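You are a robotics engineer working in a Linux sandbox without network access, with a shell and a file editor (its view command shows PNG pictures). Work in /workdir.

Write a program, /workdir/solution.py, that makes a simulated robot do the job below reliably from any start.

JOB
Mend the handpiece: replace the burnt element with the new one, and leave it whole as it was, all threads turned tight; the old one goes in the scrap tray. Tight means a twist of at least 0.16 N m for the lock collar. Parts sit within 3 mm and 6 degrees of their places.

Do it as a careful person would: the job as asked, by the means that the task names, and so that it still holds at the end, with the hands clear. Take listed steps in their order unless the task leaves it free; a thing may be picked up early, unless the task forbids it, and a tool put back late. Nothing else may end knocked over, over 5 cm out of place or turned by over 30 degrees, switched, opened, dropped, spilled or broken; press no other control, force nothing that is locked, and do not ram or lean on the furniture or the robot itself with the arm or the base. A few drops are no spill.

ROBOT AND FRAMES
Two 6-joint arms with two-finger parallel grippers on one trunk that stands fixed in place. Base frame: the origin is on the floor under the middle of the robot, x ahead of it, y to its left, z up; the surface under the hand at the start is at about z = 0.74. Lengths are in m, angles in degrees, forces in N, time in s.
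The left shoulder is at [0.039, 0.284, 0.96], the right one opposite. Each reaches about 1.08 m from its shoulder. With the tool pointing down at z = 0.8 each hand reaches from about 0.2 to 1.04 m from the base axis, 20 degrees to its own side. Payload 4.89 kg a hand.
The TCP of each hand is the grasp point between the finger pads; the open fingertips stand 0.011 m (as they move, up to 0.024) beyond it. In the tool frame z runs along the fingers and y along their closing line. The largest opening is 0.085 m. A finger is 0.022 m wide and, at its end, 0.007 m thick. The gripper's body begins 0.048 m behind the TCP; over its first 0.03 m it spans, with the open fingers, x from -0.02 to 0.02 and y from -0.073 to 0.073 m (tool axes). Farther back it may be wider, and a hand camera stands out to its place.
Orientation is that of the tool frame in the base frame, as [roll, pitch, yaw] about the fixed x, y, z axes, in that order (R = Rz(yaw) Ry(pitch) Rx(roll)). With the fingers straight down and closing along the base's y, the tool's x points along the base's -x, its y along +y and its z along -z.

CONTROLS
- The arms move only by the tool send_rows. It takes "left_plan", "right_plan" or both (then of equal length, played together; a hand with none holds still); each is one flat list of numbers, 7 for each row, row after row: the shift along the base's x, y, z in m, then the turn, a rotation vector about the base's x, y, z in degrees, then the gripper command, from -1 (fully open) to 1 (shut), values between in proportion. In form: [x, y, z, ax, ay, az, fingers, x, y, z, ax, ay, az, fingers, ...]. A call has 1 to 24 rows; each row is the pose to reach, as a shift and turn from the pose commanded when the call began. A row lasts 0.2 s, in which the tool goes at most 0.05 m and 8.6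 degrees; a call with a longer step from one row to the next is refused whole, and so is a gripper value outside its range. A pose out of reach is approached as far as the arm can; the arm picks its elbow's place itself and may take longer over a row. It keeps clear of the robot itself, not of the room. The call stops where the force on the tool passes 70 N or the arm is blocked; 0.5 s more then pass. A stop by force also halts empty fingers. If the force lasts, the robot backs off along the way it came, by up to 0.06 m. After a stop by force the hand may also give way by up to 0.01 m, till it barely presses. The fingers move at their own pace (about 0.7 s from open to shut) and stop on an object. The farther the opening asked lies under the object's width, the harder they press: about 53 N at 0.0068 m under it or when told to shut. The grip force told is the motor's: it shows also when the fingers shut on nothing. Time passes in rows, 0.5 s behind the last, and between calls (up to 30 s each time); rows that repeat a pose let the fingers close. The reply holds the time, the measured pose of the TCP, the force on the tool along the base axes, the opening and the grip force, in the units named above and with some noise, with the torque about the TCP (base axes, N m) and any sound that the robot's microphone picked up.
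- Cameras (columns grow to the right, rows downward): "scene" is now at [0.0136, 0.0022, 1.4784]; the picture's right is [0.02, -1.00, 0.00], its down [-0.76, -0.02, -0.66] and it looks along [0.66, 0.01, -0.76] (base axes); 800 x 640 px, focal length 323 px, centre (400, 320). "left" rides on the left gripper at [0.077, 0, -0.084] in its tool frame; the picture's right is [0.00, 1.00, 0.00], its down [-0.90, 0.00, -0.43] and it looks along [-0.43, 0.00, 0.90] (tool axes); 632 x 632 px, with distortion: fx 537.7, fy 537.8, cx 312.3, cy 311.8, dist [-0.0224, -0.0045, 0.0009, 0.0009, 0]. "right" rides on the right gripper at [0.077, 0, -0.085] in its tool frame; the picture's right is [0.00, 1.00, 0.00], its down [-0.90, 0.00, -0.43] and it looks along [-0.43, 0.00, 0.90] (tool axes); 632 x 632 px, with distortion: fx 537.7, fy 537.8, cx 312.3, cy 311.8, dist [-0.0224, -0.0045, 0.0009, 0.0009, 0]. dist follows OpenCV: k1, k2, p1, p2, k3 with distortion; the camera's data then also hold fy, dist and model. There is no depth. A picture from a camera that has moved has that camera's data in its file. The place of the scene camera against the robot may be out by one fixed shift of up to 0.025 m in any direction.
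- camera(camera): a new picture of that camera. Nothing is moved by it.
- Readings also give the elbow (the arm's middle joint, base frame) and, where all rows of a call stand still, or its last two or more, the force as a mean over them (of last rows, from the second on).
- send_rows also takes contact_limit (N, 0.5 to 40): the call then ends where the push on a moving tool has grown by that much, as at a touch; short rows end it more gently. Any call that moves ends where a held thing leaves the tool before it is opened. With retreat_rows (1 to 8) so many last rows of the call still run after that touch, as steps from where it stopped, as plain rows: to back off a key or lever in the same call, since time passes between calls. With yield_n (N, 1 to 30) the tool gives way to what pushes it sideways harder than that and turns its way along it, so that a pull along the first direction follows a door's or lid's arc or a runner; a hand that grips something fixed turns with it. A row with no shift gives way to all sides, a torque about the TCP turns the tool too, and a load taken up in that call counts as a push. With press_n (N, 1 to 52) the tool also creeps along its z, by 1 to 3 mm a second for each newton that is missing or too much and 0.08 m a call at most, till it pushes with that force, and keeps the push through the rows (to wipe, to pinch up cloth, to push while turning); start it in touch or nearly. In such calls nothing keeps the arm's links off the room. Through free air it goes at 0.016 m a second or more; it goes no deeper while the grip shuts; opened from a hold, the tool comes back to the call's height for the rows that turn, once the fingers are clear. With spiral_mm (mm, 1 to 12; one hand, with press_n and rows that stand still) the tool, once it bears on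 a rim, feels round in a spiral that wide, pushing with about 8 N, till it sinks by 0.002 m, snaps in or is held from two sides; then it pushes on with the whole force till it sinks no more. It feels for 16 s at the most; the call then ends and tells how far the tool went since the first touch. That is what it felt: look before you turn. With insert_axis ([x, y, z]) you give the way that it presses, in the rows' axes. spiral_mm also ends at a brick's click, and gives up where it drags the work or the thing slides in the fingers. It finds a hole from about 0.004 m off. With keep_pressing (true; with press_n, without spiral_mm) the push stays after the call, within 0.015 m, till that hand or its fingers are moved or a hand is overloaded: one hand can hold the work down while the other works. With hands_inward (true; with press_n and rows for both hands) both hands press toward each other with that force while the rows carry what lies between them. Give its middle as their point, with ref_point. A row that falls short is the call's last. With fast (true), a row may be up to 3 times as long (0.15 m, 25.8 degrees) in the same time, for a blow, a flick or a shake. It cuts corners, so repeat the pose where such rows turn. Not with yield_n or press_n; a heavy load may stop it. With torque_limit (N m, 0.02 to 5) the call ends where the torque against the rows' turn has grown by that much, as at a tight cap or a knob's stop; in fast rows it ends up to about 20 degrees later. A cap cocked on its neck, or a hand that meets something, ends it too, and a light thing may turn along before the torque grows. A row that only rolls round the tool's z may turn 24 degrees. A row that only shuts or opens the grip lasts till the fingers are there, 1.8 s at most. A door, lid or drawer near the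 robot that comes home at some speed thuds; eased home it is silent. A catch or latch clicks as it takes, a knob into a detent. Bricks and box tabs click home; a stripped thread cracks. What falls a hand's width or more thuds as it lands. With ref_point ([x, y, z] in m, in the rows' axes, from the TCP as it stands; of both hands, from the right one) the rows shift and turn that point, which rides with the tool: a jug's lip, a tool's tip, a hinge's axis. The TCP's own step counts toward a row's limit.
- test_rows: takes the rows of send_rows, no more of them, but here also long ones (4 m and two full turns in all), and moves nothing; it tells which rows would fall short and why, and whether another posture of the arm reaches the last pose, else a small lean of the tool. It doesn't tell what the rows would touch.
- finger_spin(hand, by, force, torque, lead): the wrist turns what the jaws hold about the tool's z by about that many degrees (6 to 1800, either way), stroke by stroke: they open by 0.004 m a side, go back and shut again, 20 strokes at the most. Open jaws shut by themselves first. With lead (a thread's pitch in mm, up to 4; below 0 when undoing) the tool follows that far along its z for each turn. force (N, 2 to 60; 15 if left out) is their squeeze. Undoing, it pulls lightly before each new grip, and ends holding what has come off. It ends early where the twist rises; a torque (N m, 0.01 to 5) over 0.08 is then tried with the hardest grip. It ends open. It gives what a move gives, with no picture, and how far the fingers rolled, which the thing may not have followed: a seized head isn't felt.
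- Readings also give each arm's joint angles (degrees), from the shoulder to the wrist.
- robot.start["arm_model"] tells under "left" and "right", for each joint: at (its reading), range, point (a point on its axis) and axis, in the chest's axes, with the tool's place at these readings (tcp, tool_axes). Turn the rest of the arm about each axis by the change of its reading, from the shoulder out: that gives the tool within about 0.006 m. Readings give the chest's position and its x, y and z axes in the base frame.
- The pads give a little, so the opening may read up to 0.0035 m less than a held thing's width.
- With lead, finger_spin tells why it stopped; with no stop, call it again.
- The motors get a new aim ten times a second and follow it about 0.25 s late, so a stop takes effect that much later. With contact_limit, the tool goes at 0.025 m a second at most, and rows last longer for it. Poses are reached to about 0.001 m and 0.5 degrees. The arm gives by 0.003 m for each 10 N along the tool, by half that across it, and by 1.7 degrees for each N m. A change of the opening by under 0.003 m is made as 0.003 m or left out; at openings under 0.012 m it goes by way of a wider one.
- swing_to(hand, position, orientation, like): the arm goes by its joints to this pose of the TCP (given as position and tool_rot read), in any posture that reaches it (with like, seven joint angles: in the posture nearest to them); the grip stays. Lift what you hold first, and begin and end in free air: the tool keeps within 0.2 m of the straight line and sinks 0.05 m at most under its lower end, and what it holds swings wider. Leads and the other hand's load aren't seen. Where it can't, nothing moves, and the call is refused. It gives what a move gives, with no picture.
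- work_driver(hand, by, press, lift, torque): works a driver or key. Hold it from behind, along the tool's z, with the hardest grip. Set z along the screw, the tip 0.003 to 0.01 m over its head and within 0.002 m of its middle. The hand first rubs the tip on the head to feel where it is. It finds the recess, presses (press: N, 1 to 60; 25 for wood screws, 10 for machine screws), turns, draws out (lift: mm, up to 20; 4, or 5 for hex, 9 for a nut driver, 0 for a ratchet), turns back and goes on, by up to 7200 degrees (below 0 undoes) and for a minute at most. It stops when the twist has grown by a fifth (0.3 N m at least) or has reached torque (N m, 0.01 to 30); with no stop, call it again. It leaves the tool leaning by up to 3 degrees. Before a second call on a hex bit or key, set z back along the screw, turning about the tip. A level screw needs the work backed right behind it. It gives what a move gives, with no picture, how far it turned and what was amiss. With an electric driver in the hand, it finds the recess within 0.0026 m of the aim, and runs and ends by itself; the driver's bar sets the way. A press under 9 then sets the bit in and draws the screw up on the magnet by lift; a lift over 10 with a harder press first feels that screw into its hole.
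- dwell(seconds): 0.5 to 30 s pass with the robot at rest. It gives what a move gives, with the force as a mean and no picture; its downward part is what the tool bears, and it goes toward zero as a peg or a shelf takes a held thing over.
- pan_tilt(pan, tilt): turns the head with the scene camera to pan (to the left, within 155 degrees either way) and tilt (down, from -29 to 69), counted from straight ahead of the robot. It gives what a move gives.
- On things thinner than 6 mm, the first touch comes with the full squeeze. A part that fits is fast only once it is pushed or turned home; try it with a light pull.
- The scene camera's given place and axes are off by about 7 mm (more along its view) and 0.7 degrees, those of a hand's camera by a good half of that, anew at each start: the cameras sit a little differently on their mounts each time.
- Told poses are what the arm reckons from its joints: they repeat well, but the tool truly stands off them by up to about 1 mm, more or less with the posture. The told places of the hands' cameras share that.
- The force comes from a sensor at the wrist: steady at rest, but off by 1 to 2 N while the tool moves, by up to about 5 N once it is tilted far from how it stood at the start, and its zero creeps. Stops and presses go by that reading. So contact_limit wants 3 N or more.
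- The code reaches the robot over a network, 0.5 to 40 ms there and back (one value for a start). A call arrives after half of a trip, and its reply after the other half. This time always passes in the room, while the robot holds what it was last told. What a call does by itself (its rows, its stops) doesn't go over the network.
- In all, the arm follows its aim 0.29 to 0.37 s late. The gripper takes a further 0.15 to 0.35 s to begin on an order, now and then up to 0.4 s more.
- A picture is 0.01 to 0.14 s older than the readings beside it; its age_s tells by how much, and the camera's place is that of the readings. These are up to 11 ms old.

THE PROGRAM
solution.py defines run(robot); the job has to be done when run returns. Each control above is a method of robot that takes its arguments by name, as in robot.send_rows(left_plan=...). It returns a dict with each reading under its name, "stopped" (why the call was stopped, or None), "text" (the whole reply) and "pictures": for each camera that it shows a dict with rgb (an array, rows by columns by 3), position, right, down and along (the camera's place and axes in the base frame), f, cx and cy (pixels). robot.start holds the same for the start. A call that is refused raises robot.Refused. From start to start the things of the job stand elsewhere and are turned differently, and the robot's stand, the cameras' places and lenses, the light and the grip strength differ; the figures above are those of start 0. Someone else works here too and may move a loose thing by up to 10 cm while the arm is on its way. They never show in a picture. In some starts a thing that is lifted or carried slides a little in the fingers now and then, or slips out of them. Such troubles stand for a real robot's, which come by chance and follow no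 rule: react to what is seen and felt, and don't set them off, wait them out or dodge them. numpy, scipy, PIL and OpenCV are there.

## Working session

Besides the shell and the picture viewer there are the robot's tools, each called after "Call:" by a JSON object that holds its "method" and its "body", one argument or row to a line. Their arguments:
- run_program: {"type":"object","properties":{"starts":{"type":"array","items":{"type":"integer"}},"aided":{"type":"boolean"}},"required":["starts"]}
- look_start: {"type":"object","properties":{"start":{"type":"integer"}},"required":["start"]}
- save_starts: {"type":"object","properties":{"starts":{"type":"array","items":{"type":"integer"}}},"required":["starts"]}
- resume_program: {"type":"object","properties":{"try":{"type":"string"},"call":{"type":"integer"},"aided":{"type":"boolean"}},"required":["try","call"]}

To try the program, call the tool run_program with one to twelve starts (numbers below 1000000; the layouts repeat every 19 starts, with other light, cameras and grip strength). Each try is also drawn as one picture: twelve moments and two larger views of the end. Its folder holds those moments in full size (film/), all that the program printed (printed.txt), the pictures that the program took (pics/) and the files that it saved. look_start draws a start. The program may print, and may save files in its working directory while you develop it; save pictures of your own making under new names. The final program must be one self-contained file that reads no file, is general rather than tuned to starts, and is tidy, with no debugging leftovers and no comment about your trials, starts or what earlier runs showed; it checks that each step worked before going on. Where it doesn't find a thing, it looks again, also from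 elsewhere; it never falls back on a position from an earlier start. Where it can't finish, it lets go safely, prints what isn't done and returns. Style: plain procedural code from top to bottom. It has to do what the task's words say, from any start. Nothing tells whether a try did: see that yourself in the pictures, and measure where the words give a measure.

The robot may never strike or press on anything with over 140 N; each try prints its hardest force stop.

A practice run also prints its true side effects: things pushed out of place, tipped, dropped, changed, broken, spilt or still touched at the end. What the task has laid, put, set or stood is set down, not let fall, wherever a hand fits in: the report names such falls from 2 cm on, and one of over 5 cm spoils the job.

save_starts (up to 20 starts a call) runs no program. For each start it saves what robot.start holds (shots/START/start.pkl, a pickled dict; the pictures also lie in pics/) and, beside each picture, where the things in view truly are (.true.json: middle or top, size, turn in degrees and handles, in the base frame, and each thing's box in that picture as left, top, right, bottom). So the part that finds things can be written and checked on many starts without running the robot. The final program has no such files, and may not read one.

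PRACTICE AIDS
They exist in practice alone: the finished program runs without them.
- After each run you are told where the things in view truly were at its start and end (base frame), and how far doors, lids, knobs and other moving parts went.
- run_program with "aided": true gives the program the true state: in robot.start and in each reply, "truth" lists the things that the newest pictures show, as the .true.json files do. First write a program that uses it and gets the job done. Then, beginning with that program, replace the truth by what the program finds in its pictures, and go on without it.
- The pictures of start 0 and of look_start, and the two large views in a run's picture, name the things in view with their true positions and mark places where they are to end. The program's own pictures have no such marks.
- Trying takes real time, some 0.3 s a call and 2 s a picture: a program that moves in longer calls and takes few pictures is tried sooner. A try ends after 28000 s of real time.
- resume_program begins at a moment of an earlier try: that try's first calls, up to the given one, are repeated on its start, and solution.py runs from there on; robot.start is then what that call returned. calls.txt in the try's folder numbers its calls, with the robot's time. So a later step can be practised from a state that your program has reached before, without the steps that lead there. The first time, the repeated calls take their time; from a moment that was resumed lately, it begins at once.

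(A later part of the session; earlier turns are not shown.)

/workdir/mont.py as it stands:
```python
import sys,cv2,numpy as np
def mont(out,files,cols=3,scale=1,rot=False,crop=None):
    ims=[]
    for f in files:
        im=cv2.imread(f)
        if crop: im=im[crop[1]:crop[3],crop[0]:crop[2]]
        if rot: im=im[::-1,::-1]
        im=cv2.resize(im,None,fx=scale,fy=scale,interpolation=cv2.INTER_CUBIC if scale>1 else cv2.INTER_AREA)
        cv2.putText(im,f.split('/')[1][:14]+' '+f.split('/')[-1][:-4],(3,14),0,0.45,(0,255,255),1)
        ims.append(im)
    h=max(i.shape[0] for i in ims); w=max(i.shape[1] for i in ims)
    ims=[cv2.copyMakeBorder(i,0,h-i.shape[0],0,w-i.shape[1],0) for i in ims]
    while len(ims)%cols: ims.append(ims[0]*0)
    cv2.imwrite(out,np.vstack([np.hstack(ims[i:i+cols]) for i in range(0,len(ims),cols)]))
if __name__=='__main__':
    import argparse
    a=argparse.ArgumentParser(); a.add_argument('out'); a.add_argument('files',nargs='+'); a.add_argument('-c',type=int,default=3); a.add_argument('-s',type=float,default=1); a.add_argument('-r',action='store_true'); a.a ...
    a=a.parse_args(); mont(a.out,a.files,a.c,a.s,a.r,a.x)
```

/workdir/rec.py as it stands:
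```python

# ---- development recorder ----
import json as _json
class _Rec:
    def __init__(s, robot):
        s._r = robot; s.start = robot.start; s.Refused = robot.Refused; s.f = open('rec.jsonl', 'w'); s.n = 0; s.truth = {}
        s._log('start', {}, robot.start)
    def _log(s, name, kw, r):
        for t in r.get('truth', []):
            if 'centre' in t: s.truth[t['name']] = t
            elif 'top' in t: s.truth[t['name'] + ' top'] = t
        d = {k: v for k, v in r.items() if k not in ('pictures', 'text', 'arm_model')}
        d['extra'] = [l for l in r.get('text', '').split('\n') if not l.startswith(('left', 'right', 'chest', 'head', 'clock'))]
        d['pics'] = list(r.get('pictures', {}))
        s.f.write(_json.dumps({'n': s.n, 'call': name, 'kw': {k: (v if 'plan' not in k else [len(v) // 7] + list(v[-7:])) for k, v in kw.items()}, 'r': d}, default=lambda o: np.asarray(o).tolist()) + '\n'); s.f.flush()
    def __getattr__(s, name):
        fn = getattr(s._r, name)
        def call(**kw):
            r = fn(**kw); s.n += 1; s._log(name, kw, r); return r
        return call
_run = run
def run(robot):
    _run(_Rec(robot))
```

```bash
cd /workdir; cat > ana.py <<'EOF'
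import json,sys,numpy as np
from scipy.spatial.transform import Rotation as Rot
PARTS=['air nozzle','lock collar','steel barrel','guide ring','mica sleeve','burnt element','new element']
def load(run): return [json.loads(l) for l in open(f'runs/{run}/rec.jsonl')]
def line(c,names=()):
    r=c['r']; s=f"{c['n']} {c['call'][:6]}"
    kw=c['kw']
    for k,v in kw.items():
        if 'plan' in k: s+=f" {k[0]}{v[0]}({v[1]*1e3:.1f},{v[2]*1e3:.1f},{v[3]*1e3:.1f}|{v[6]:.0f})"
        else: s+=f" {k[:5]}={v}"
    if 'right_position' in r:
        s+=f" t{r['clock']:.0f} {r['right_position']} {r['right_tool_rot']} F{r['right_force']} Tz{r['right_torque'][2]} o{r['right_opening']*1e3:.1f} g{r['right_finger_force']:.0f}".replace(', ',',')
    s+=' '+' '.join(e[:150].split('; the commanded')[0].replace('the force on the tool changed by as much as was asked','touch').replace(' (right hand)','') for e in r['extra'] if e!='taken')
    for t in r.get('truth',[]):
        if any(n in t['name'] for n in names) and 'centre' in t: s+=f" <{t['name'].split()[-1][:4]} {t['centre']} y{t.get('yaw')} t{t.get('tilt')}>".replace(', ',',')
    return s
if __name__=='__main__':
    L=load(sys.argv[1]); a,b=int(sys.argv[2]),int(sys.argv[3])
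    for c in L[a:b+1]: print(line(c,sys.argv[4:]))
EOF
python3 ana.py 014_start3 100 116 barrel; echo; python3 ana.py 014_start4 46 56 collar handle
```

```text
100 camera camer=right  <barr [0.412,-0.211,0.778] y-84.0 t0>
101 send_r r14(0.0,0.0,-25.0|0) conta=3 t150 [0.4125,-0.0505,0.766] [-180.0,0.0,179.8] F[0.2,0.2,0.2] Tz-0.02 o19.2 g17 stopped in row 10: touch <barr [0.412,-0.211,0.778] y-84.0 t0>
102 send_r r4(0.0,0.0,0.0|0) t151 [0.4125,-0.0505,0.766] [-180.0,0.0,179.8] F[0.0,0.2,0.0] Tz-0.02 o34.5 g0  <barr [0.412,-0.211,0.778] y-84.0 t0>
103 send_r r3(0.0,0.0,70.0|0) t153 [0.4118,-0.0513,0.8363] [-180.0,0.0,179.8] F[-0.2,0.7,-1.1] Tz-0.05 o34.5 g0  <barr [0.412,-0.211,0.778] y-84.0 t0>
104 camera camer=right  <barr [0.412,-0.211,0.778] y-84.0 t0>
105 send_r r6(-0.5,-0.5,184.0|0) t154 [0.4115,-0.0515,1.0202] [-180.0,0.0,179.8] F[-0.1,0.3,-0.8] Tz-0.03 o34.5 g0  <barr [0.412,-0.211,0.778] y-84.0 t0>
106 send_r r5(170.0,-40.0,0.0|0) t156 [0.5822,-0.0917,1.0203] [-180.0,0.0,179.9] F[-0.7,0.3,0.0] Tz-0.04 o34.5 g0  <barr [0.412,-0.211,0.778] y-84.0 t0>
107 send_r r2(0.0,0.0,-30.0|0) t157 [0.5814,-0.0919,0.9902] [-180.0,0.0,179.8] F[-0.6,0.4,-0.3] Tz-0.03 o34.5 g0  <barr [0.412,-0.211,0.778] y-84.0 t0>
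108 camera camer=right  <barr [0.412,-0.211,0.778] y-84.0 t0>
109 send_r r2(0.0,0.0,-10.0|0) t158 [0.5815,-0.092,0.9799] [-180.0,0.0,179.8] F[-0.2,-0.1,-0.2] Tz-0.02 o34.5 g0  <barr [0.412,-0.211,0.778] y-84.0 t0>
110 send_r r3(0.0,0.0,-65.0|0) t160 [0.5812,-0.0917,0.915] [-180.0,0.0,179.8] F[-0.5,-0.2,-0.2] Tz-0.01 o34.5 g0  <barr [0.412,-0.211,0.778] y-84.0 t0>
111 send_r r4(0.0,0.0,0.0|0) t162 [0.5811,-0.0917,0.9151] [-180.0,0.0,179.8] F[-0.5,-0.1,-0.2] Tz-0.01 o19.2 g17  <barr [0.412,-0.211,0.778] y-84.0 t0>
112 send_r r6(0.0,0.0,75.0|0) t163 [0.5813,-0.0918,0.9902] [-180.0,0.0,179.8] F[-0.4,-0.2,-1.6] Tz-0.01 o19.2 g17  <barr [0.412,-0.211,0.778] y-84.0 t0>
113 camera camer=right  <barr [0.412,-0.211,0.778] y-84.0 t0>
114 send_r r5(-170.0,-40.0,0.0|0) t165 [0.4113,-0.1318,0.9898] [-180.0,0.0,179.8] F[0.3,0.0,-0.5] Tz-0.04 o19.2 g18  <barr [0.412,-0.211,0.778] y-84.0 t0>
115 send_r r6(0.0,0.0,-184.0|0) t167 [0.412,-0.132,0.8061] [-180.0,0.1,179.8] F[-0.1,0.1,-0.4] Tz-0.01 o19.2 g17  <barr [0.412,-0.211,0.778] y-84.0 t0>
116 camera camer=right  <barr [0.412,-0.211,0.778] y-84.0 t0>

46 send_r r2(0.0,0.0,-3.6|0) t66 [0.5655,-0.1241,0.8935] [180.0,0.2,40.0] F[0.0,-0.4,0.5] Tz-0.05 o52.1 g0  <coll [0.566,-0.124,0.867] y-149.0 t0> <hand [0.566,-0.124,0.802] y-89.0 t0>
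47 send_r r4(0.0,0.0,0.0|0) t68 [0.5659,-0.1245,0.8938] [179.9,0.3,40.0] F[-0.3,-3.6,3.0] Tz-0.01 o41.6 g43  <coll [0.566,-0.124,0.867] y-149.0 t0> <hand [0.566,-0.124,0.802] y-89.0 t0>
48 send_r r15(0.0,0.0,2.1|300) t72 [0.5661,-0.1248,0.8958] [179.8,0.2,-20.3] F[-0.6,-3.7,2.6] Tz-0.07 o41.6 g42  <coll [0.566,-0.124,0.869] y151.0 t0> <hand [0.566,-0.124,0.802] y-89.0 t0>
49 send_r r2(0.0,0.0,2.0|0) t73 [0.5661,-0.1248,0.8958] [179.8,0.2,-20.3] F[0.3,-3.2,-2.2] Tz-0.06 o41.6 g43  <coll [0.566,-0.124,0.869] y151.0 t0> <hand [0.566,-0.124,0.802] y-89.0 t0>
50 send_r r3(0.0,0.0,0.0|0) t74 [0.566,-0.1237,0.897] [179.8,0.2,-20.3] F[-0.1,-0.5,-0.4] Tz-0.02 o52.1 g0  <coll [0.566,-0.124,0.869] y151.0 t0> <hand [0.566,-0.124,0.802] y-89.0 t0>
51 send_r r15(0.0,0.0,0.0|-300) t78 [0.5659,-0.1238,0.8969] [-179.9,0.3,39.7] F[-0.2,-0.3,-0.1] Tz-0.03 o52.1 g0  <coll [0.566,-0.124,0.869] y151.0 t0> <hand [0.566,-0.124,0.802] y-89.0 t0>
52 send_r r2(0.0,0.0,-3.6|0) t79 [0.566,-0.124,0.8938] [-179.9,0.3,39.9] F[0.4,-0.5,0.2] Tz-0.02 o52.1 g0  <coll [0.566,-0.124,0.869] y151.0 t0> <hand [0.566,-0.124,0.802] y-89.0 t0>
53 send_r r4(0.0,0.0,0.0|0) t81 [0.5664,-0.1244,0.8941] [-180.0,0.3,39.9] F[-0.2,-0.8,2.8] Tz-0.01 o41.6 g42  <coll [0.566,-0.124,0.869] y151.0 t0> <hand [0.566,-0.124,0.802] y-89.0 t0>
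54 send_r r15(0.0,0.0,2.1|300) t85 [0.5662,-0.125,0.8963] [-179.8,-0.2,-20.0] F[-1.0,-3.4,0.3] Tz-0.06 o41.2 g42  <coll [0.566,-0.124,0.871] y91.0 t0> <hand [0.566,-0.124,0.802] y-89.0 t0>
55 send_r r2(0.0,0.0,2.0|0) t86 [0.5662,-0.125,0.8962] [-179.8,-0.2,-20.0] F[-1.9,-5.1,-1.1] Tz-0.01 o41.2 g42  <coll [0.566,-0.124,0.871] y91.0 t0> <hand [0.566,-0.124,0.802] y-89.0 t0>
56 send_r r8(0.0,0.0,92.3|0) t88 [0.5662,-0.1238,0.9894] [180.0,0.1,-20.0] F[-0.2,0.3,-29.6] Tz-0.02 o40.7 g40  <coll [0.566,-0.123,0.962] y86.0 t0> <hand [0.566,-0.123,0.893] y-95.0 t0>
```

```bash
cd /workdir; cat > ev.py <<'EOF'
import sys,glob
from ana import *
def events(run,thr=0.0017):
    L=load(run); last={}; pose=None; out=[]
    for c in L:
        r=c['r']
        if 'right_position' in r:
            pose=(np.array(r['right_position']),Rot.from_euler('xyz',r['right_tool_rot'],degrees=True)); g=r['right_finger_force']>5; clock=r['clock']
        for t in r.get('truth',[]):
            if 'centre' not in t: continue
            p=np.array(t['centre']); rel=pose[1].inv().apply(p-pose[0]); n=t['name']; tl=t.get('tilt',0) or 0
            if n in last:
                p0,rel0,tl0,g0,n0=last[n]
                near=np.linalg.norm(rel0)<0.04 and g0 and g
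                dw=np.linalg.norm(p-p0); dh=np.linalg.norm(rel-rel0)
                if (min(dw,dh) if near else dw)>thr or abs(tl-tl0)>1:
                    out.append(f"  {n0}-{c['n']} t{clock:.0f} {n}: "+(f"in hand {np.round(rel0*1e3,1)}->{np.round(rel*1e3,1)}" if near else f"world {p0}->{p}")+f" tilt {tl0}->{tl} {[k for k in c['kw'] if 'plan' not in k]}")
            last[n]=(p,rel,tl,g,c['n'])
    return out
if __name__=='__main__':
  for pat in sys.argv[1:]:
    for d in sorted(glob.glob('runs/'+pat)):
        print(d); print('\n'.join(events(d[5:])[:12]))
EOF
python3 ev.py '014_start[1235678]'
```

```text
runs/014_start1
  281-282 t413 air nozzle: in hand [0.3 0.  4.3]->[  1.2  -0.1 -28.2] tilt 0->0 ['press_n', 'spiral_mm']
runs/014_start2
  279-280 t417 air nozzle: in hand [0.1 0.  4.9]->[  0.  -0. -28.] tilt 0->0 ['press_n', 'spiral_mm']
runs/014_start3
  204-205 t285 steel barrel: world [ 0.412 -0.211  0.778]->[ 0.412 -0.158  0.763] tilt 0->76 []
  205-206 t289 steel barrel: world [ 0.412 -0.158  0.763]->[ 0.412 -0.161  0.753] tilt 76->92 ['seconds']
runs/014_start5
  29-30 t37 air nozzle: world [0.394 0.165 0.762]->[0.394 0.167 0.76 ] tilt 0->0 []
  287-288 t405 air nozzle: in hand [ 0.5 -0.1  5.1]->[  1.1  -0.3 -27.3] tilt 1->0 ['press_n', 'spiral_mm']
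runs/014_start6
  281-282 t420 air nozzle: world [0.401 0.092 0.76 ]->[0.404 0.083 0.76 ] tilt 0->0 []
  282-283 t422 air nozzle: in hand [-0.2 -0.6  7.5]->[-1.9 -0.1  7.8] tilt 0->1 []
  284-285 t424 air nozzle: in hand [-1.9 -0.1  7.8]->[-1.6 -0.4  4.9] tilt 1->2 []
  291-292 t438 air nozzle: world [ 0.575 -0.114  0.96 ]->[ 0.578 -0.119  0.955] tilt 1->31 []
runs/014_start7
  29-30 t40 air nozzle: world [0.402 0.067 0.761]->[0.401 0.068 0.76 ] tilt 0->0 []
  196-197 t294 guide ring: in hand [ 1.3  0.3 20.8]->[ 1.2  0.3 18.5] tilt 0->0 ['press_n', 'spiral_mm']
  198-199 t296 guide ring: world [ 0.571 -0.131  0.92 ]->[ 0.571 -0.133  0.92 ] tilt 0->0 []
  285-286 t436 air nozzle: in hand [ 0.3 -0.1  5.3]->[ -0.3  -0.4 -28.1] tilt 0->1 ['press_n', 'spiral_mm']
runs/014_start8
  41-42 t59 lock collar: in hand [-1.   1.6 28.1]->[ 0.7  0.7 28. ] tilt 0->0 []
  282-283 t416 air nozzle: in hand [ 0.7 -0.3  5. ]->[  1.   -1.1 -25.1] tilt 1->0 ['press_n', 'spiral_mm']
```

```bash
cd /workdir; python3 ana.py 014_start3 200 205 barrel; echo; python3 ana.py 014_start6 18 33 nozzle; echo;  python3 ana.py 014_start6 277 285 nozzle; echo; python3 ana.py 014_start1 245 258 collar barrel
```

```text
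200 send_r r5(0.0,0.0,-144.0|0) t279 [0.4119,-0.2106,0.8763] [-179.8,-0.1,179.8] F[0.2,0.2,-0.1] Tz-0.01 o40.4 g0  <barr [0.412,-0.211,0.778] y-84.0 t0> <plug [0.583,-0.562,0.745] y96.0 t90>
201 camera camer=right  <barr [0.412,-0.211,0.778] y-84.0 t0> <plug [0.583,-0.562,0.745] y96.0 t90>
202 send_r r2(0.0,0.0,-20.0|0) t280 [0.4119,-0.2108,0.8562] [-179.8,-0.1,179.8] F[0.1,0.5,0.5] Tz-0.01 o40.4 g0  <barr [0.412,-0.211,0.778] y-84.0 t0> <plug [0.583,-0.562,0.745] y96.0 t90>
203 send_r r3(0.0,0.0,-50.0|0) t282 [0.4122,-0.2107,0.8062] [-179.8,-0.1,179.8] F[0.2,0.2,0.2] Tz0.01 o40.4 g0  <barr [0.412,-0.211,0.778] y-84.0 t0> <plug [0.583,-0.562,0.745] y96.0 t90>
204 send_r r4(0.0,0.0,0.0|0) t284 [0.4122,-0.2107,0.8063] [-179.8,-0.1,179.8] F[0.3,-0.1,0.5] Tz0.0 o22.7 g20  <barr [0.412,-0.211,0.778] y-84.0 t0> <plug [0.583,-0.562,0.745] y96.0 t90>
205 send_r r6(0.0,0.0,216.0|0) t285 [0.4118,-0.2106,0.9802] [179.9,0.0,179.8] F[0.0,0.6,-0.3] Tz-0.04 o18.9 g0 stopped in row 5: the held thing left the tool <barr [0.412,-0.158,0.763] y-33.0 t76>

18 send_r r2(0.0,0.0,1.5|0) t23 [0.571,-0.1076,0.9521] [179.9,0.2,-179.8] F[0.0,0.0,-5.7] Tz0.01 o26.8 g41  <nozz [0.571,-0.107,0.949] y-95.0 t1>
19 send_r r2(0.0,0.0,1.5|0) t24 [0.571,-0.1076,0.9521] [179.9,0.1,-179.8] F[-0.2,0.1,-11.6] Tz0.02 o26.8 g42  <nozz [0.571,-0.107,0.949] y-95.0 t1>
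20 send_r r2(0.0,0.0,1.5|0) t25 [0.5711,-0.1077,0.9522] [-180.0,0.1,-179.8] F[-0.5,-0.3,-14.9] Tz0.0 o26.8 g42  <nozz [0.572,-0.108,0.949] y-95.0 t1>
21 send_r r2(0.0,0.0,1.5|0) t26 [0.5711,-0.1081,0.9538] [-180.0,0.1,-179.8] F[-0.5,-0.4,-16.0] Tz0.0 o26.8 g42  <nozz [0.572,-0.108,0.951] y-95.0 t1>
22 send_r r2(0.0,0.0,1.5|0) t27 [0.5714,-0.1082,0.9552] [-180.0,0.1,-179.8] F[-0.6,-0.5,-15.9] Tz0.02 o26.8 g42  <nozz [0.572,-0.108,0.952] y-95.0 t1>
23 send_r r2(0.0,0.0,1.5|0) t28 [0.571,-0.1077,0.9624] [179.9,0.3,-179.8] F[0.0,0.0,-0.6] Tz0.0 o26.8 g42 heard: pop <nozz [0.571,-0.108,0.959] y-95.0 t1>
24 send_r r2(0.0,0.0,23.5|0) t30 [0.571,-0.1079,0.9855] [-180.0,0.2,-179.8] F[-0.1,0.1,-0.8] Tz0.0 o26.8 g42  <nozz [0.571,-0.108,0.982] y-95.0 t1>
25 camera camer=right  <nozz [0.571,-0.108,0.982] y-95.0 t1>
26 send_r r7(-170.0,200.0,0.0|0) t32 [0.4005,0.0924,0.9851] [179.9,0.2,-179.8] F[0.0,-0.3,-0.3] Tz0.02 o26.8 g42  <nozz [0.401,0.093,0.982] y-95.0 t1>
27 send_r r6(0.0,0.0,-207.0|0) t33 [0.4008,0.0917,0.778] [179.9,0.2,-179.8] F[-0.3,0.0,0.0] Tz0.0 o26.8 g42  <nozz [0.401,0.092,0.775] y-95.0 t1>
28 camera camer=right  <nozz [0.401,0.092,0.775] y-95.0 t1>
29 send_r r14(0.0,0.0,-25.0|0) conta=3 t36 [0.4012,0.0918,0.7639] [-180.0,0.2,-179.8] F[0.1,0.1,0.7] Tz0.03 o26.8 g42 stopped in row 10: touch <nozz [0.402,0.092,0.761] y-95.0 t1>
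30 send_r r4(0.0,0.0,0.0|0) t38 [0.4012,0.0918,0.7639] [-180.0,0.2,-179.8] F[0.1,-0.2,0.4] Tz0.02 o45.5 g0  <nozz [0.401,0.092,0.76] y-96.0 t0>
31 send_r r3(0.0,0.0,70.0|0) t39 [0.4007,0.0915,0.8333] [-180.0,0.2,-179.8] F[0.3,-0.1,0.0] Tz0.0 o45.5 g0  <nozz [0.401,0.092,0.76] y-96.0 t0>
32 camera camer=right  <nozz [0.401,0.092,0.76] y-96.0 t0>
33 send_r r6(-0.2,0.2,186.1|0) t41 [0.4002,0.0915,1.0198] [-180.0,0.2,-179.8] F[-0.2,-0.2,-0.3] Tz0.01 o45.5 g0  <nozz [0.401,0.092,0.76] y-96.0 t0>

277 send_r r7(-170.0,201.0,0.0|0) t414 [0.403,0.084,1.0211] [-178.5,0.1,-162.4] F[-0.3,0.1,-0.1] Tz0.01 o45.5 g0  <nozz [0.401,0.092,0.76] y-96.0 t0>
278 send_r r6(0.0,0.0,-184.5|0) t415 [0.4033,0.0833,0.8374] [-178.6,0.1,-162.4] F[-0.3,0.0,-0.1] Tz0.0 o45.5 g0  <nozz [0.401,0.092,0.76] y-96.0 t0>
279 camera camer=right  <nozz [0.401,0.092,0.76] y-96.0 t0>
280 send_r r2(0.0,0.0,-20.0|0) t416 [0.4036,0.0836,0.8173] [-178.6,0.1,-162.4] F[-0.5,0.2,0.4] Tz0.0 o45.5 g0  <nozz [0.401,0.092,0.76] y-96.0 t0>
281 send_r r3(0.0,0.0,-50.0|0) t418 [0.4034,0.0837,0.7673] [-178.6,0.1,-162.4] F[-0.5,0.0,0.0] Tz0.02 o45.5 g0  <nozz [0.401,0.092,0.76] y-96.0 t0>
282 send_r r4(0.0,0.0,0.0|0) t420 [0.4035,0.0837,0.7675] [-178.6,0.2,-162.4] F[-0.9,0.5,0.1] Tz0.02 o26.5 g42  <nozz [0.404,0.083,0.76] y-93.0 t0>
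283 send_r r7(0.0,0.0,230.0|0) t422 [0.4031,0.0837,0.9978] [-178.6,0.1,-162.4] F[-0.3,0.2,-0.4] Tz0.02 o25.9 g42  <nozz [0.405,0.084,0.99] y-90.0 t1>
284 camera camer=right  <nozz [0.405,0.084,0.99] y-90.0 t1>
285 send_r r7(170.0,-201.0,0.0|0) t424 [0.5733,-0.118,0.9969] [-178.7,-0.2,-162.4] F[-0.5,0.1,-0.4] Tz0.0 o25.9 g42  <nozz [0.575,-0.118,0.992] y-88.0 t2>

245 send_r r2(0.0,0.0,-1.0|0) t350 [0.5517,-0.1191,0.8955] [-179.8,0.0,-20.0] F[0.0,0.5,2.1] Tz-0.01 o41.5 g40  <barr [0.552,-0.119,0.902] y-91.0 t0> <coll [0.552,-0.119,0.869] y-14.0 t0>
246 send_r r20(0.0,0.0,-2.0|-300) torqu=0.1 t357 [0.5517,-0.1191,0.8934] [-179.8,0.1,39.8] F[-0.1,0.0,2.8] Tz0.04 o41.5 g40  <barr [0.552,-0.119,0.902] y-91.0 t0> <coll [0.552,-0.119,0.866] y46.0 t0>
247 send_r r3(0.0,0.0,0.0|0) t359 [0.5519,-0.1192,0.8924] [-179.8,0.1,39.8] F[0.4,0.5,0.0] Tz0.0 o52.4 g0  <barr [0.552,-0.119,0.902] y-91.0 t0> <coll [0.552,-0.119,0.866] y46.0 t0>
248 send_r r2(0.0,0.0,3.0|0) t360 [0.5519,-0.1192,0.8954] [-179.8,0.1,39.8] F[-0.7,0.0,-0.4] Tz0.0 o52.4 g0  <barr [0.552,-0.119,0.902] y-91.0 t0> <coll [0.552,-0.119,0.866] y46.0 t0>
249 send_r r15(0.0,0.0,0.0|300) t363 [0.5518,-0.119,0.8954] [-180.0,0.2,-20.1] F[0.7,0.7,-0.3] Tz0.0 o52.4 g0  <barr [0.552,-0.119,0.902] y-91.0 t0> <coll [0.552,-0.119,0.866] y46.0 t0>
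250 send_r r4(0.0,0.0,0.0|0) t365 [0.5519,-0.119,0.8959] [-180.0,0.0,-20.2] F[0.6,0.2,0.1] Tz-0.01 o41.5 g39  <barr [0.552,-0.119,0.902] y-91.0 t0> <coll [0.552,-0.119,0.866] y46.0 t0>
251 send_r r2(0.0,0.0,-1.0|0) t366 [0.5519,-0.119,0.8959] [-180.0,0.0,-20.2] F[0.2,-0.1,2.4] Tz-0.01 o41.5 g39  <barr [0.552,-0.119,0.902] y-91.0 t0> <coll [0.552,-0.119,0.866] y46.0 t0>
252 send_r r20(0.0,0.0,-2.0|-300) torqu=0.1 t371 [0.552,-0.1188,0.8948] [-179.9,0.0,179.6] F[0.4,0.3,0.7] Tz-0.13 o41.5 g39 stopped in row 12: the torque grew by the amount asked <barr [0.552,-0.119,0.902] y-91.0 t0> <coll [0.552,-0.119,0.865] y-115.0 t0>
253 send_r r1(0.0,0.0,0.0|-3) t372 [0.552,-0.1188,0.8948] [-179.9,0.0,177.3] F[0.4,-0.2,-0.1] Tz0.15 o41.5 g40  <barr [0.552,-0.119,0.902] y-91.0 t0> <coll [0.552,-0.119,0.865] y-117.0 t0>
254 send_r r1(0.0,0.0,0.0|-3) t373 [0.552,-0.1188,0.8948] [180.0,0.0,174.4] F[-0.1,0.2,-0.9] Tz0.18 o41.5 g39  <barr [0.552,-0.119,0.902] y-91.0 t0> <coll [0.552,-0.119,0.865] y-120.0 t0>
255 send_r r1(0.0,0.0,0.0|-3) t374 [0.552,-0.1188,0.8948] [-180.0,0.0,171.3] F[-0.1,0.5,-0.3] Tz0.22 o41.5 g40  <barr [0.552,-0.119,0.902] y-91.0 t0> <coll [0.552,-0.119,0.865] y-123.0 t0>
256 send_r r1(0.0,0.0,0.0|-3) t374 [0.552,-0.1188,0.8947] [180.0,0.0,168.5] F[-0.2,0.3,-0.2] Tz0.25 o41.5 g39  <barr [0.552,-0.119,0.902] y-91.0 t0> <coll [0.552,-0.119,0.865] y-126.0 t0>
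257 send_r r1(0.0,0.0,0.0|-3) t375 [0.552,-0.1188,0.8947] [-180.0,0.0,165.3] F[-0.4,0.2,-0.5] Tz0.29 o41.5 g39  <barr [0.552,-0.119,0.902] y-91.0 t0> <coll [0.552,-0.119,0.865] y-129.0 t0>
258 send_r r1(0.0,0.0,0.0|-3) t376 [0.5519,-0.1188,0.8947] [180.0,0.0,162.6] F[0.1,0.3,-0.8] Tz0.29 o41.5 g40  <barr [0.552,-0.119,0.902] y-91.0 t0> <coll [0.552,-0.119,0.865] y-131.0 t0>
```

```bash
cd /workdir; python3 ana.py 014_start1 259 264 collar steel; echo;  python3 ana.py 014_start8 8 23 nozzle steel | cut -c1-220 | tail -10; echo; python3 ana.py 014_start8 235 256 collar steel | grep -v 'g0 '; grep -h -o 'heard: [a-z ,]*' runs/014*/rec.jsonl | sort | uniq -c
```

```text
259 send_r r1(0.0,0.0,0.0|-3) t377 [0.552,-0.1188,0.8947] [-180.0,0.0,159.4] F[-0.1,0.3,-0.1] Tz0.3 o41.5 g39  <barr [0.552,-0.119,0.902] y-91.0 t0> <coll [0.552,-0.119,0.865] y-134.0 t0>
260 send_r r1(0.0,0.0,0.0|-3) t378 [0.5515,-0.1185,0.8986] [-180.0,0.0,156.4] F[0.0,1.4,2.3] Tz-0.01 o24.5 g20 stopped in row 1: the held thing left the tool <barr [0.552,-0.118,0.902] y-91.0 t0> <coll [0.552,-0.119,0.865] y-136.0 t0>
261 send_r r1(0.0,0.0,0.0|-3) t379 [0.552,-0.1186,0.8986] [-179.9,0.0,153.7] F[0.4,0.8,2.3] Tz0.03 o24.5 g40  <barr [0.552,-0.119,0.902] y-94.0 t0> <coll [0.552,-0.119,0.865] y-136.0 t0>
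262 send_r r1(0.0,0.0,0.0|-3) t380 [0.552,-0.1187,0.8986] [-179.9,0.0,150.4] F[0.0,0.2,2.5] Tz0.02 o24.5 g39  <barr [0.552,-0.119,0.902] y-97.0 t0> <coll [0.552,-0.119,0.865] y-136.0 t0>
263 send_r r1(0.0,0.0,0.0|-3) t380 [0.552,-0.1187,0.8986] [-179.9,0.0,147.7] F[0.6,0.3,2.8] Tz0.03 o24.5 g40  <barr [0.552,-0.119,0.902] y-100.0 t0> <coll [0.552,-0.119,0.865] y-136.0 t0>
264 send_r r1(0.0,0.0,0.0|-3) t381 [0.5519,-0.1187,0.8986] [-179.9,0.0,144.5] F[0.0,0.9,2.2] Tz0.03 o24.5 g39  <barr [0.552,-0.119,0.902] y-103.0 t0> <coll [0.552,-0.119,0.865] y-136.0 t0>

14 send_r r2(0.0,0.0,-20.0|0) t17 [0.6011,0.0619,1.0003] [-179.8,-0.1,-179.8] F[0.1,-0.1,0.8] Tz0.0 o50.4 g0  <barr [0.601,0.062,0.902] y-83.0 t0> <nozz [0.601,0.062,0.948] y-83.0 t0>
15 send_r r6(0.0,0.0,-49.0|0) t19 [0.6007,0.0617,0.9509] [-179.8,-0.1,-179.8] F[-0.4,0.2,0.9] Tz0.02 o50.4 g0  <barr [0.601,0.062,0.902] y-83.0 t0> <nozz [0.601,0.062,0.948] y-83.0 t0>
16 send_r r5(0.0,0.0,0.0|0) t21 [0.6007,0.0618,0.951] [-179.8,-0.1,-179.8] F[-0.6,0.2,1.1] Tz0.02 o26.8 g53  <barr [0.601,0.061,0.902] y-83.0 t1> <nozz [0.601,0.061,0.948] y-83.0 t1>
17 send_r r2(0.0,0.0,1.5|0) t22 [0.6007,0.0617,0.9513] [-179.8,-0.1,-179.8] F[-0.6,0.2,-1.7] Tz0.02 o26.8 g53  <barr [0.601,0.061,0.903] y-83.0 t1> <nozz [0.601,0.061,0.949] y-83.0 t1>
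18 send_r r2(0.0,0.0,1.5|0) t23 [0.6007,0.0619,0.9514] [-179.9,-0.1,-179.9] F[-0.3,0.8,-7.7] Tz0.0 o26.8 g52  <barr [0.601,0.062,0.903] y-83.0 t1> <nozz [0.601,0.061,0.949] y-83.0 t1>
19 send_r r2(0.0,0.0,1.5|0) t24 [0.6008,0.062,0.9515] [-179.9,-0.2,-179.9] F[-0.7,0.4,-10.7] Tz-0.01 o26.8 g52  <barr [0.601,0.062,0.903] y-83.0 t1> <nozz [0.601,0.061,0.949] y-83.0 t1>
20 send_r r2(0.0,0.0,1.5|0) t25 [0.6011,0.0619,0.9522] [-179.8,-0.2,-179.9] F[-0.7,-0.1,-13.0] Tz0.01 o26.4 g52  <barr [0.601,0.062,0.903] y-83.0 t1> <nozz [0.601,0.061,0.949] y-83.0 t0>
21 send_r r2(0.0,0.0,1.5|0) t26 [0.6013,0.0618,0.9542] [-179.8,-0.1,-179.9] F[-0.8,-0.2,-13.0] Tz0.01 o26.4 g53  <barr [0.601,0.062,0.903] y-83.0 t1> <nozz [0.601,0.061,0.951] y-83.0 t0>
22 send_r r2(0.0,0.0,1.5|0) t28 [0.6005,0.0613,0.9603] [-179.9,-0.1,-179.8] F[0.5,1.2,3.6] Tz0.01 o26.4 g53 heard: pop <barr [0.601,0.061,0.902] y-83.0 t1> <nozz [0.6,0.06,0.958] y-82.0 t0>
23 send_r r2(0.0,0.0,25.0|0) t30 [0.6009,0.0615,0.9847] [-179.8,-0.1,-179.8] F[0.1,0.2,0.1] Tz0.01 o26.4 g53  <barr [0.601,0.062,0.902] y-83.0 t0> <nozz [0.601,0.06,0.982] y-82.0 t0>

235 send_r r20(0.0,0.0,-2.0|-300) torqu=0.1 t330 [0.601,0.0636,0.8935] [-179.7,-0.3,39.7] F[0.5,5.2,2.8] Tz0.03 o40.5 g52  <barr [0.601,0.062,0.902] y-82.0 t0> <coll [0.601,0.062,0.871] y-65.0 t0>
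239 send_r r4(0.0,0.0,0.0|0) t338 [0.601,0.0624,0.8964] [-179.7,0.0,-20.1] F[-0.2,2.6,2.2] Tz-0.01 o40.5 g53  <barr [0.601,0.062,0.902] y-82.0 t0> <coll [0.601,0.062,0.871] y-65.0 t0>
240 send_r r2(0.0,0.0,-1.0|0) t339 [0.601,0.0624,0.8964] [-179.7,0.0,-20.1] F[-0.3,2.7,2.6] Tz-0.01 o40.5 g53  <barr [0.601,0.062,0.902] y-82.0 t0> <coll [0.601,0.062,0.871] y-65.0 t0>
241 send_r r20(0.0,0.0,-2.0|-300) torqu=0.1 t346 [0.6008,0.0635,0.8942] [-179.6,-0.3,40.1] F[-0.5,5.5,4.2] Tz0.04 o40.5 g53  <barr [0.601,0.062,0.902] y-82.0 t0> <coll [0.601,0.062,0.869] y-5.0 t0>
245 send_r r4(0.0,0.0,0.0|0) t355 [0.6013,0.0622,0.8958] [-179.8,-0.2,-20.1] F[3.2,4.5,0.7] Tz-0.02 o40.5 g52  <barr [0.601,0.062,0.902] y-82.0 t0> <coll [0.601,0.062,0.869] y-5.0 t0>
246 send_r r2(0.0,0.0,-1.0|0) t356 [0.6013,0.0622,0.8958] [-179.8,-0.2,-20.1] F[2.5,3.6,2.3] Tz-0.01 o40.5 g53  <barr [0.601,0.062,0.902] y-82.0 t0> <coll [0.601,0.062,0.869] y-5.0 t0>
247 send_r r20(0.0,0.0,-2.0|-300) torqu=0.1 t363 [0.6011,0.0638,0.8936] [-179.8,-0.3,39.7] F[0.6,5.3,2.3] Tz0.03 o40.5 g52  <barr [0.601,0.062,0.902] y-82.0 t0> <coll [0.601,0.062,0.866] y55.0 t0>
251 send_r r4(0.0,0.0,0.0|0) t372 [0.6014,0.0614,0.8997] [-179.9,-0.1,-20.0] F[-1.7,-0.9,9.3] Tz0.0 o24.0 g53  <barr [0.601,0.061,0.902] y-82.0 t0> <coll [0.601,0.062,0.866] y55.0 t0>
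252 send_r r2(0.0,0.0,-1.0|0) t373 [0.6014,0.0613,0.8997] [-179.9,-0.1,-20.0] F[-1.9,-1.4,11.3] Tz0.01 o24.0 g53  <barr [0.601,0.061,0.902] y-82.0 t0> <coll [0.601,0.062,0.866] y55.0 t0>
253 send_r r20(0.0,0.0,-2.0|-300) torqu=0.1 t378 [0.6001,0.0618,0.8997] [-180.0,-0.2,-178.9] F[-0.1,-0.1,1.2] Tz0.0 o24.0 g52 heard: pop stopped in row 12: the torque grew by the amount asked <barr [0.602,0.061,0.902] y119.0 t0> <coll [0.601,0.062,0.866] y31.0 t0>
254 send_r r1(0.0,0.0,0.0|-3) t379 [0.6002,0.062,0.8997] [-180.0,-0.2,178.2] F[0.1,0.9,0.6] Tz0.0 o24.0 g52  <barr [0.602,0.061,0.902] y116.0 t0> <coll [0.601,0.062,0.866] y31.0 t0>
255 send_r r1(0.0,0.0,0.0|-3) t380 [0.6002,0.0621,0.8997] [180.0,-0.2,175.5] F[0.2,0.4,-0.1] Tz0.03 o24.0 g52  <barr [0.602,0.061,0.902] y113.0 t0> <coll [0.601,0.062,0.866] y31.0 t0>
256 send_r r1(0.0,0.0,0.0|-3) t381 [0.6001,0.0622,0.8997] [180.0,-0.2,172.2] F[-0.5,0.5,0.3] Tz0.0 o24.0 g52  <barr [0.602,0.061,0.902] y110.0 t0> <coll [0.601,0.062,0.866] y31.0 t0>
     22 heard: pop
      1 heard: pop, thud, thud
     17 heard: snap
```

```bash
cd /workdir; mkdir -p src
cat > src/b_vision.py <<'EOF'


# ---------------------------------------------------------------- geometry

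def unit(v):
    return np.asarray(v, float) / np.linalg.norm(v)


def angle_between(a, b):
    return float(np.degrees(np.arccos(np.clip(unit(a) @ unit(b), -1, 1))))


def turn_about(axis, degrees):
    return Rotation.from_rotvec(unit(axis) * np.radians(degrees)).as_matrix()


def frame_along(axis):
    """Three unit axes as columns, the third being the given one."""
    first = unit(np.cross([0, 1, 0] if abs(axis[2]) > 0.7 else UP, axis))
    return np.column_stack([first, np.cross(axis, first), axis])


def tip_length(opening):
    """How far the fingertips stand beyond the TCP."""
    return float(np.interp(opening, [0, 0.025, 0.042, 0.06, 0.085], [0.024, 0.0237, 0.0222, 0.019, 0.011]))


def stacked(names):
    """The shape of the handle with these parts in their places."""
    cones, rims = list(SHAPES["handle"]["cones"]), list(SHAPES["handle"]["rims"])
    for name in names:
        seat = PARTS[name]["seat"] / MM
        cones += [(z0 + seat, z1 + seat, r0, r1) for z0, z1, r0, r1 in SHAPES[name]["cones"]]
        rims += [(z + seat, r) for z, r in SHAPES[name]["rims"]]
    return {"cones": cones, "rims": rims}


# ---------------------------------------------------------------- pictures

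def make_view(picture, tcp=None, tool=None, opening=None):
    """A picture with its camera, and with the hand's pose if it rides on the hand."""
    rgb = np.asarray(picture["rgb"], np.float32)
    return {"rgb": cv2.GaussianBlur(rgb, (0, 0), 0.8),
            "eye": np.array(picture["position"], float),
            "axes": np.column_stack([picture["right"], picture["down"], picture["along"]]),
            "focal": np.array([picture["f"], picture.get("fy", picture["f"])]),
            "centre": np.array([picture["cx"], picture["cy"]]),
            "dist": picture.get("dist", np.zeros(5)),
            "tcp": tcp, "tool": tool, "opening": opening}


def camera_pose(view, mount):
    """The camera's place and axes, corrected by the error of its mount (shift, rotation vector)."""
    return view["eye"] + view["axes"] @ mount[:3], view["axes"] @ Rotation.from_rotvec(mount[3:]).as_matrix()


def project(view, mount, points):
    eye, axes = camera_pose(view, mount)
    local = (points - eye) @ axes
    depth = np.maximum(local[..., 2], 1e-3)
    x, y = np.clip(local[..., 0] / depth, -1.8, 1.8), np.clip(local[..., 1] / depth, -1.8, 1.8)
    k1, k2, p1, p2, k3 = view["dist"]
    rr = np.minimum(x * x + y * y, 1.5)
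    radial = 1 + rr * (k1 + rr * (k2 + rr * k3))
    bent = np.stack([x * radial + 2 * p1 * x * y + p2 * (rr + 2 * x * x),
                     y * radial + 2 * p2 * x * y + p1 * (rr + 2 * y * y)], -1)
    return bent * view["focal"] + view["centre"]


def in_sight(view, mount, points):
    """Which points lie inside the picture and not behind the fingers."""
    pixels = project(view, mount, points)
    rows, columns = view["rgb"].shape[:2]
    seen = (pixels > 3).all(-1) & (pixels < [columns - 4, rows - 4]).all(-1)
    if view["tcp"] is None:
        return seen
    start = (points - view["tcp"]) @ view["tool"]
    ray = (camera_pose(view, mount)[0] - view["tcp"]) @ view["tool"] - start + 1e-9
    inner, tip = view["opening"] / 2 - 0.0004, tip_length(view["opening"]) + 0.001
    for side in (1, -1):
        for half_width, outer, end in ((0.012, 0.016, tip), (0.021, 0.05, tip - 0.036)):
            a = (np.array([-half_width, side * inner, -0.08]) - start) / ray
            b = (np.array([half_width, side * (inner + outer), end]) - start) / ray
            seen &= np.maximum(np.minimum(a, b).max(-1), 0) > np.maximum(a, b).min(-1)
    return seen


def sample(image, pixels):
    """The image's values at these pixels (any array of column, row pairs)."""
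    grid = pixels.reshape(pixels.shape[0], -1, 2).astype(np.float32)
    values = cv2.remap(image, grid, None, cv2.INTER_LINEAR, borderMode=cv2.BORDER_REPLICATE)
    return values.reshape(pixels.shape[:-1] + image.shape[2:])


# ---------------------------------------------------------------- fitting round parts to pictures

def hidden_by(cones, points, eye):
    """Which points the solid hides from the eye (all in the solid's own frame)."""
    ray = eye - points
    ray[:, 2] += 1e-9
    hidden = np.zeros(len(points), bool)
    for z0, z1, r0, r1 in cones:
        slope = (r1 - r0) / (z1 - z0)
        a, b = (z0 + 0.05 - points[:, 2]) / ray[:, 2], (z1 - 0.05 - points[:, 2]) / ray[:, 2]
        enter, leave = np.maximum(np.minimum(a, b), 0), np.minimum(np.maximum(a, b), 1)
        radius, growth = r0 - 0.05 + slope * (points[:, 2] - z0), slope * ray[:, 2]
        qa = (ray[:, :2] ** 2).sum(1) - growth ** 2
        qb = (ray[:, :2] * points[:, :2]).sum(1) - radius * growth
        qc = (points[:, :2] ** 2).sum(1) - radius ** 2
        for t in (enter, leave, np.clip(-qb / (qa + 1e-9), enter, leave)):
            hidden |= (enter < leave) & (qa * t * t + 2 * qb * t + qc < 0)
    return hidden


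def outline(shape, eye, spacing=1.2):
    """Points and directions of the edges of a round shape as seen from the eye, in the shape's frame."""
    eye = eye / MM
    distance, bearing = np.hypot(eye[0], eye[1]) + 1e-9, np.arctan2(eye[1], eye[0])
    points, directions = [], []
    for z, r in shape["rims"]:
        a = bearing + np.linspace(0, 2 * np.pi, int(2 * np.pi * r / spacing), endpoint=False)
        points.append(np.column_stack([r * np.cos(a), r * np.sin(a), z + 0 * a]))
        directions.append(np.column_stack([-np.sin(a), np.cos(a), 0 * a]))
    for z0, z1, r0, r1 in shape["cones"]:
        grazing = (r0 + (r1 - r0) / (z1 - z0) * (eye[2] - z0)) / distance
        count = int((z1 - z0) / spacing)
        if abs(grazing) < 1 and count:
            for a in bearing + np.arccos(grazing) * np.array([1, -1]):
                low = np.array([r0 * np.cos(a), r0 * np.sin(a), z0])
                high = np.array([r1 * np.cos(a), r1 * np.sin(a), z1])
                points.append(low + np.outer((np.arange(count) + 0.5) / count, high - low))
                directions.append(np.tile(unit(high - low), (count, 1)))
    points, directions = np.vstack(points), np.vstack(directions)
    seen = ~hidden_by(shape["cones"] + shape.get("covers", []), points, eye)
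    return points[seen] * MM, directions[seen]


def outline_in(view, mount, shape, foot, frame, spacing=1.2):
    """The edge points that a view shows: in the shape's frame, as pixels, and their normals in the picture."""
    local, directions = outline(shape, (camera_pose(view, mount)[0] - foot) @ frame, spacing)
    points = foot + local @ frame.T
    seen = in_sight(view, mount, points)
    pixels = project(view, mount, points[seen])
    along = project(view, mount, points[seen] + 1e-4 * directions[seen] @ frame.T) - pixels
    along /= np.linalg.norm(along, axis=1, keepdims=True) + 1e-12
    return local[seen], pixels, along[:, ::-1] * [1, -1]


def nearest_edges(view, pixels, normals, reach):
    """For each pixel the offset along its normal of the best edge within reach, and that edge's contrast."""
    steps = np.arange(-reach - 1, reach + 1.01, 0.5)
    line = pixels[:, None] + steps[:, None] * normals[:, None]
    along = (normals[:, ::-1] * [1, -1])[:, None]
    colour = sum(sample(view["rgb"], line + k * along) for k in (-1.5, 0, 1.5)) / 3
    contrast = np.linalg.norm(colour[:, 2:] - colour[:, :-2], axis=2)
    contrast /= np.sqrt((colour.mean((1, 2))[:, None] + 20) / 150)
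    left, middle, right = contrast[:, :-2], contrast[:, 1:-1], contrast[:, 2:]
    merit = np.sqrt(middle) * (middle >= left) * (middle >= right) * np.exp(-(steps[2:-2] / reach) ** 2)
    row, best = np.arange(len(pixels)), merit.argmax(1)
    left, middle, right = left[row, best], middle[row, best], right[row, best]
    between = np.clip(0.25 * (right - left) / (2 * middle - left - right + 1e-6), -0.25, 0.25)
    return steps[2:-2][best] + between, middle * (merit[row, best] > 0)


def fit(views, shape, posed, spread, reaches=(6, 4, 2.5, 2)):
    """Adjusts some numbers until the shape's edges lie on those of the pictures.

    posed(numbers) gives the shape's foot and frame and the camera's mount; spread tells how far each number
    is likely to be from zero. Returns the numbers and the share of the outline that met an edge.
    """
    spread = np.array(spread, float)
    numbers, share = np.zeros(len(spread)), 0.0
    for reach in reaches:
        foot, frame, mount = posed(numbers)
        matches = []
        for view in views:
            local, pixels, normals = outline_in(view, mount, shape, foot, frame)
            if len(local):
                offset, contrast = nearest_edges(view, pixels, normals, reach)
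                matches.append((view, local, normals, (pixels * normals).sum(1) + offset, contrast))
        if not matches:
            return numbers, 0.0

        def misses(trial):
            foot, frame, mount = posed(trial)
            return np.concatenate([(project(view, mount, foot + local @ frame.T) * normals).sum(1) - edge
                                   for view, local, normals, edge, _ in matches])

        trust = np.clip((np.concatenate([match[4] for match in matches]) - 2.5) / 6, 0, 1)
        for _ in range(4):
            miss = misses(numbers)
            slopes = np.column_stack([(misses(numbers + step) - miss) / 1e-3 for step in np.diag(spread) * 1e-3])
            weighted = slopes.T * (trust / (1 + (miss / (0.25 * reach)) ** 2) ** 2)
            numbers -= spread * np.linalg.solve(weighted @ slopes + np.eye(len(spread)),
                                                weighted @ miss + numbers / spread)
        share = float(np.mean(np.minimum(2 * trust, 1) * (np.abs(misses(numbers)) < 1.0)))
    return numbers, share
EOF
cat > src/a_head.py <<'EOF'
"""Mends the hot air handpiece: takes it apart, swaps the burnt element for the new one and rebuilds it."""

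import cv2
import numpy as np
from scipy.spatial.transform import Rotation

MM = 0.001
UP = np.array([0.0, 0.0, 1.0])

ELEMENT = {"cones": [(0, 16, 8, 8), (16, 58, 6.4, 6.4), (58, 70, 6, 6)], "rims": [(0, 8), (16, 8), (70, 6)]}
SHAPES = {
    "handle": {"cones": [(62, 88, 17.5, 17.5), (88, 104, 17.5, 19.5), (104, 116, 19.5, 19.5), (116, 124, 16, 16)],
               "rims": [(62, 17.5), (88, 17.5), (116, 19.5), (124, 16), (124, 8.6)]},
    "burnt element": ELEMENT,
    "new element": ELEMENT,
    "sleeve": {"cones": [(0, 50, 9.5, 9.5)], "rims": [(0, 9.5), (0, 8.5), (50, 9.5), (50, 8.5)]},
    "ring": {"cones": [(0, 12, 9.5, 9.5)], "rims": [(0, 9.5), (0, 7), (12, 9.5), (12, 7)]},
    "barrel": {"cones": [(0, 2, 14.5, 14.5), (2, 76, 11.5, 11.5)], "rims": [(0, 14.5), (0, 10.2), (2, 14.5), (2, 11.5), (76, 11.5), (76, 10.2)]},
    "collar": {"cones": [(0, 19, 20.5, 20.5)], "rims": [(0, 20.5), (0, 16.5), (19, 20.2), (19, 15)]},
    "nozzle": {"cones": [(0, 14, 13.5, 13.5), (14, 24, 13.5, 4), (24, 40, 4, 4)], "rims": [(0, 13.5), (0, 12), (14, 13.5), (40, 4), (40, 3)]},
}
PARTS = {"nozzle": {"seat": .188}, "collar": {"seat": .116}, "barrel": {"seat": .124}, "ring": {"seat": .174}, "sleeve": {"seat": .124}, "burnt element": {"seat": .114}, "new element": {"seat": .114}}
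EOF
cat > off.py <<'EOF'
import glob,json,cv2,numpy as np
from scipy.spatial.transform import Rotation
for f in sorted(glob.glob('/workdir/src/*.py')): exec(compile(open(f).read(),f,'exec'))
def views_of(run,cam='right',lazy=False):
    L=[json.loads(l) for l in open(f'runs/{run}/rec.jsonl')]
    files=sorted(glob.glob(f'runs/{run}/pics/*_{cam}.png'),key=lambda f:int(f.split('/')[-1].split('_')[0]))
    n=sum(1 for c in L[1:] if cam in c['r']['pics']); files=files[-n:]
    out=[]
    for c in L:
        if 'right_position' in c['r']: r=c['r']
        if c['n'] and cam in c['r']['pics']:
            f=files[len(out)]; p=json.load(open(f[:-4]+'.json')); p['rgb']=cv2.imread(f)[:,:,::-1]
            v=make_view(p,np.array(r[cam+'_position']),Rotation.from_euler('xyz',r[cam+'_tool_rot'],degrees=True).as_matrix(),r[cam+'_opening']) if cam!='scene' else make_view(p)
            v['n']=c['n']; v['file']=f; v['grip']=r['right_finger_force']; v['truth']={t['name']:t for t in c['r'].get('truth',[]) if 'centre' in t}
            out.append(v)
    return out
def draw(v,mount,shape,foot,frame,size=500,pad=25):
    _,px,_=outline_in(v,mount,shape,foot,frame,2.0)
    im=cv2.imread(v['file'])
    if not len(px): return cv2.resize(im,(size,size))
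    c=(px.min(0)+px.max(0))/2; h=(px.max(0)-px.min(0)).max()/2+pad; s=size/2/h
    M=np.array([[-s,0,size/2+s*c[0]],[0,-s,size/2+s*c[1]]])
    im=cv2.warpAffine(im,M,(size,size),flags=cv2.INTER_CUBIC); im=(255*(im/255)**0.7).astype(np.uint8)
    for p in px@M[:,:2].T+M[:,2]: cv2.circle(im,tuple(int(round(x*4)) for x in p),3,(255,0,255),-1,cv2.LINE_AA,2)
    return im
def sheet(out,ims,cols=4):
    ims=list(ims)
    while len(ims)%cols: ims.append(ims[0]*0)
    cv2.imwrite(out,np.vstack([np.hstack(ims[i:i+cols]) for i in range(0,len(ims),cols)]))
np.set_printoptions(precision=2,suppress=True,linewidth=200)
EOF
cat > t1.py <<'EOF'
from off import *
import pickle,time
cal={}
for s in range(1,9):
    V=views_of(f'014_start{s}')
    A=np.array(V[0]['truth']['lock collar']['centre']); A[2]=0.74
    sh=stacked(['barrel','collar','nozzle'])
    t=time.time()
    x,share=fit(V[:5],sh,lambda x:(A+x[:3],np.eye(3),x[3:]),[.003,.003,.001]+[.004]*3+[.008]*3,reaches=(25,18,12,8,5,3,2,2))
    print(s,x*1e3,share,time.time()-t); cal[s]=(A+x[:3],x[3:])
    if s==2: sheet('v/a.png',[draw(v,x[3:],sh,A+x[:3],np.eye(3)) for v in V[:3]],3)
pickle.dump(cal,open('cal.pkl','wb'))
EOF
python3 t1.py
```

```text
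1 [  0.04  -0.12   0.05  -0.08   1.13   1.34 -11.18  -5.45  -2.41] 0.5847553610801697 0.2907593250274658
2 [ -0.05   0.29  -0.73   1.93  -0.93 -13.38 -16.95 -13.84  -7.19] 0.1974082738161087 0.29310107231140137
3 [ -0.38  -0.6   -0.01  -3.42  -2.94  -1.56 -12.11  -0.19   0.46] 0.5886942148208618 0.2893941402435303
4 [ 0.08 -0.89 -0.05 -2.2  -1.78 -2.27 -7.69  1.6   1.84] 0.629008412361145 0.2959740161895752
5 [ 0.56  1.09  0.01 -1.52 -0.67  1.66 -3.41  0.84  0.99] 0.6006630063056946 0.3074533939361572
6 [  0.72  -0.21  -1.11  -2.87  -2.18 -20.62 -10.42   6.82   4.08] 0.4052029252052307 0.29633331298828125
7 [-0.27  0.62  0.3   3.58  1.7   6.35  7.8   5.78  1.05] 0.5320061445236206 0.2855067253112793
8 [-1.27  1.27 -0.42  1.92 -0.64 -7.82 -2.8   1.97  0.63] 0.5936529636383057 0.28074216842651367
```

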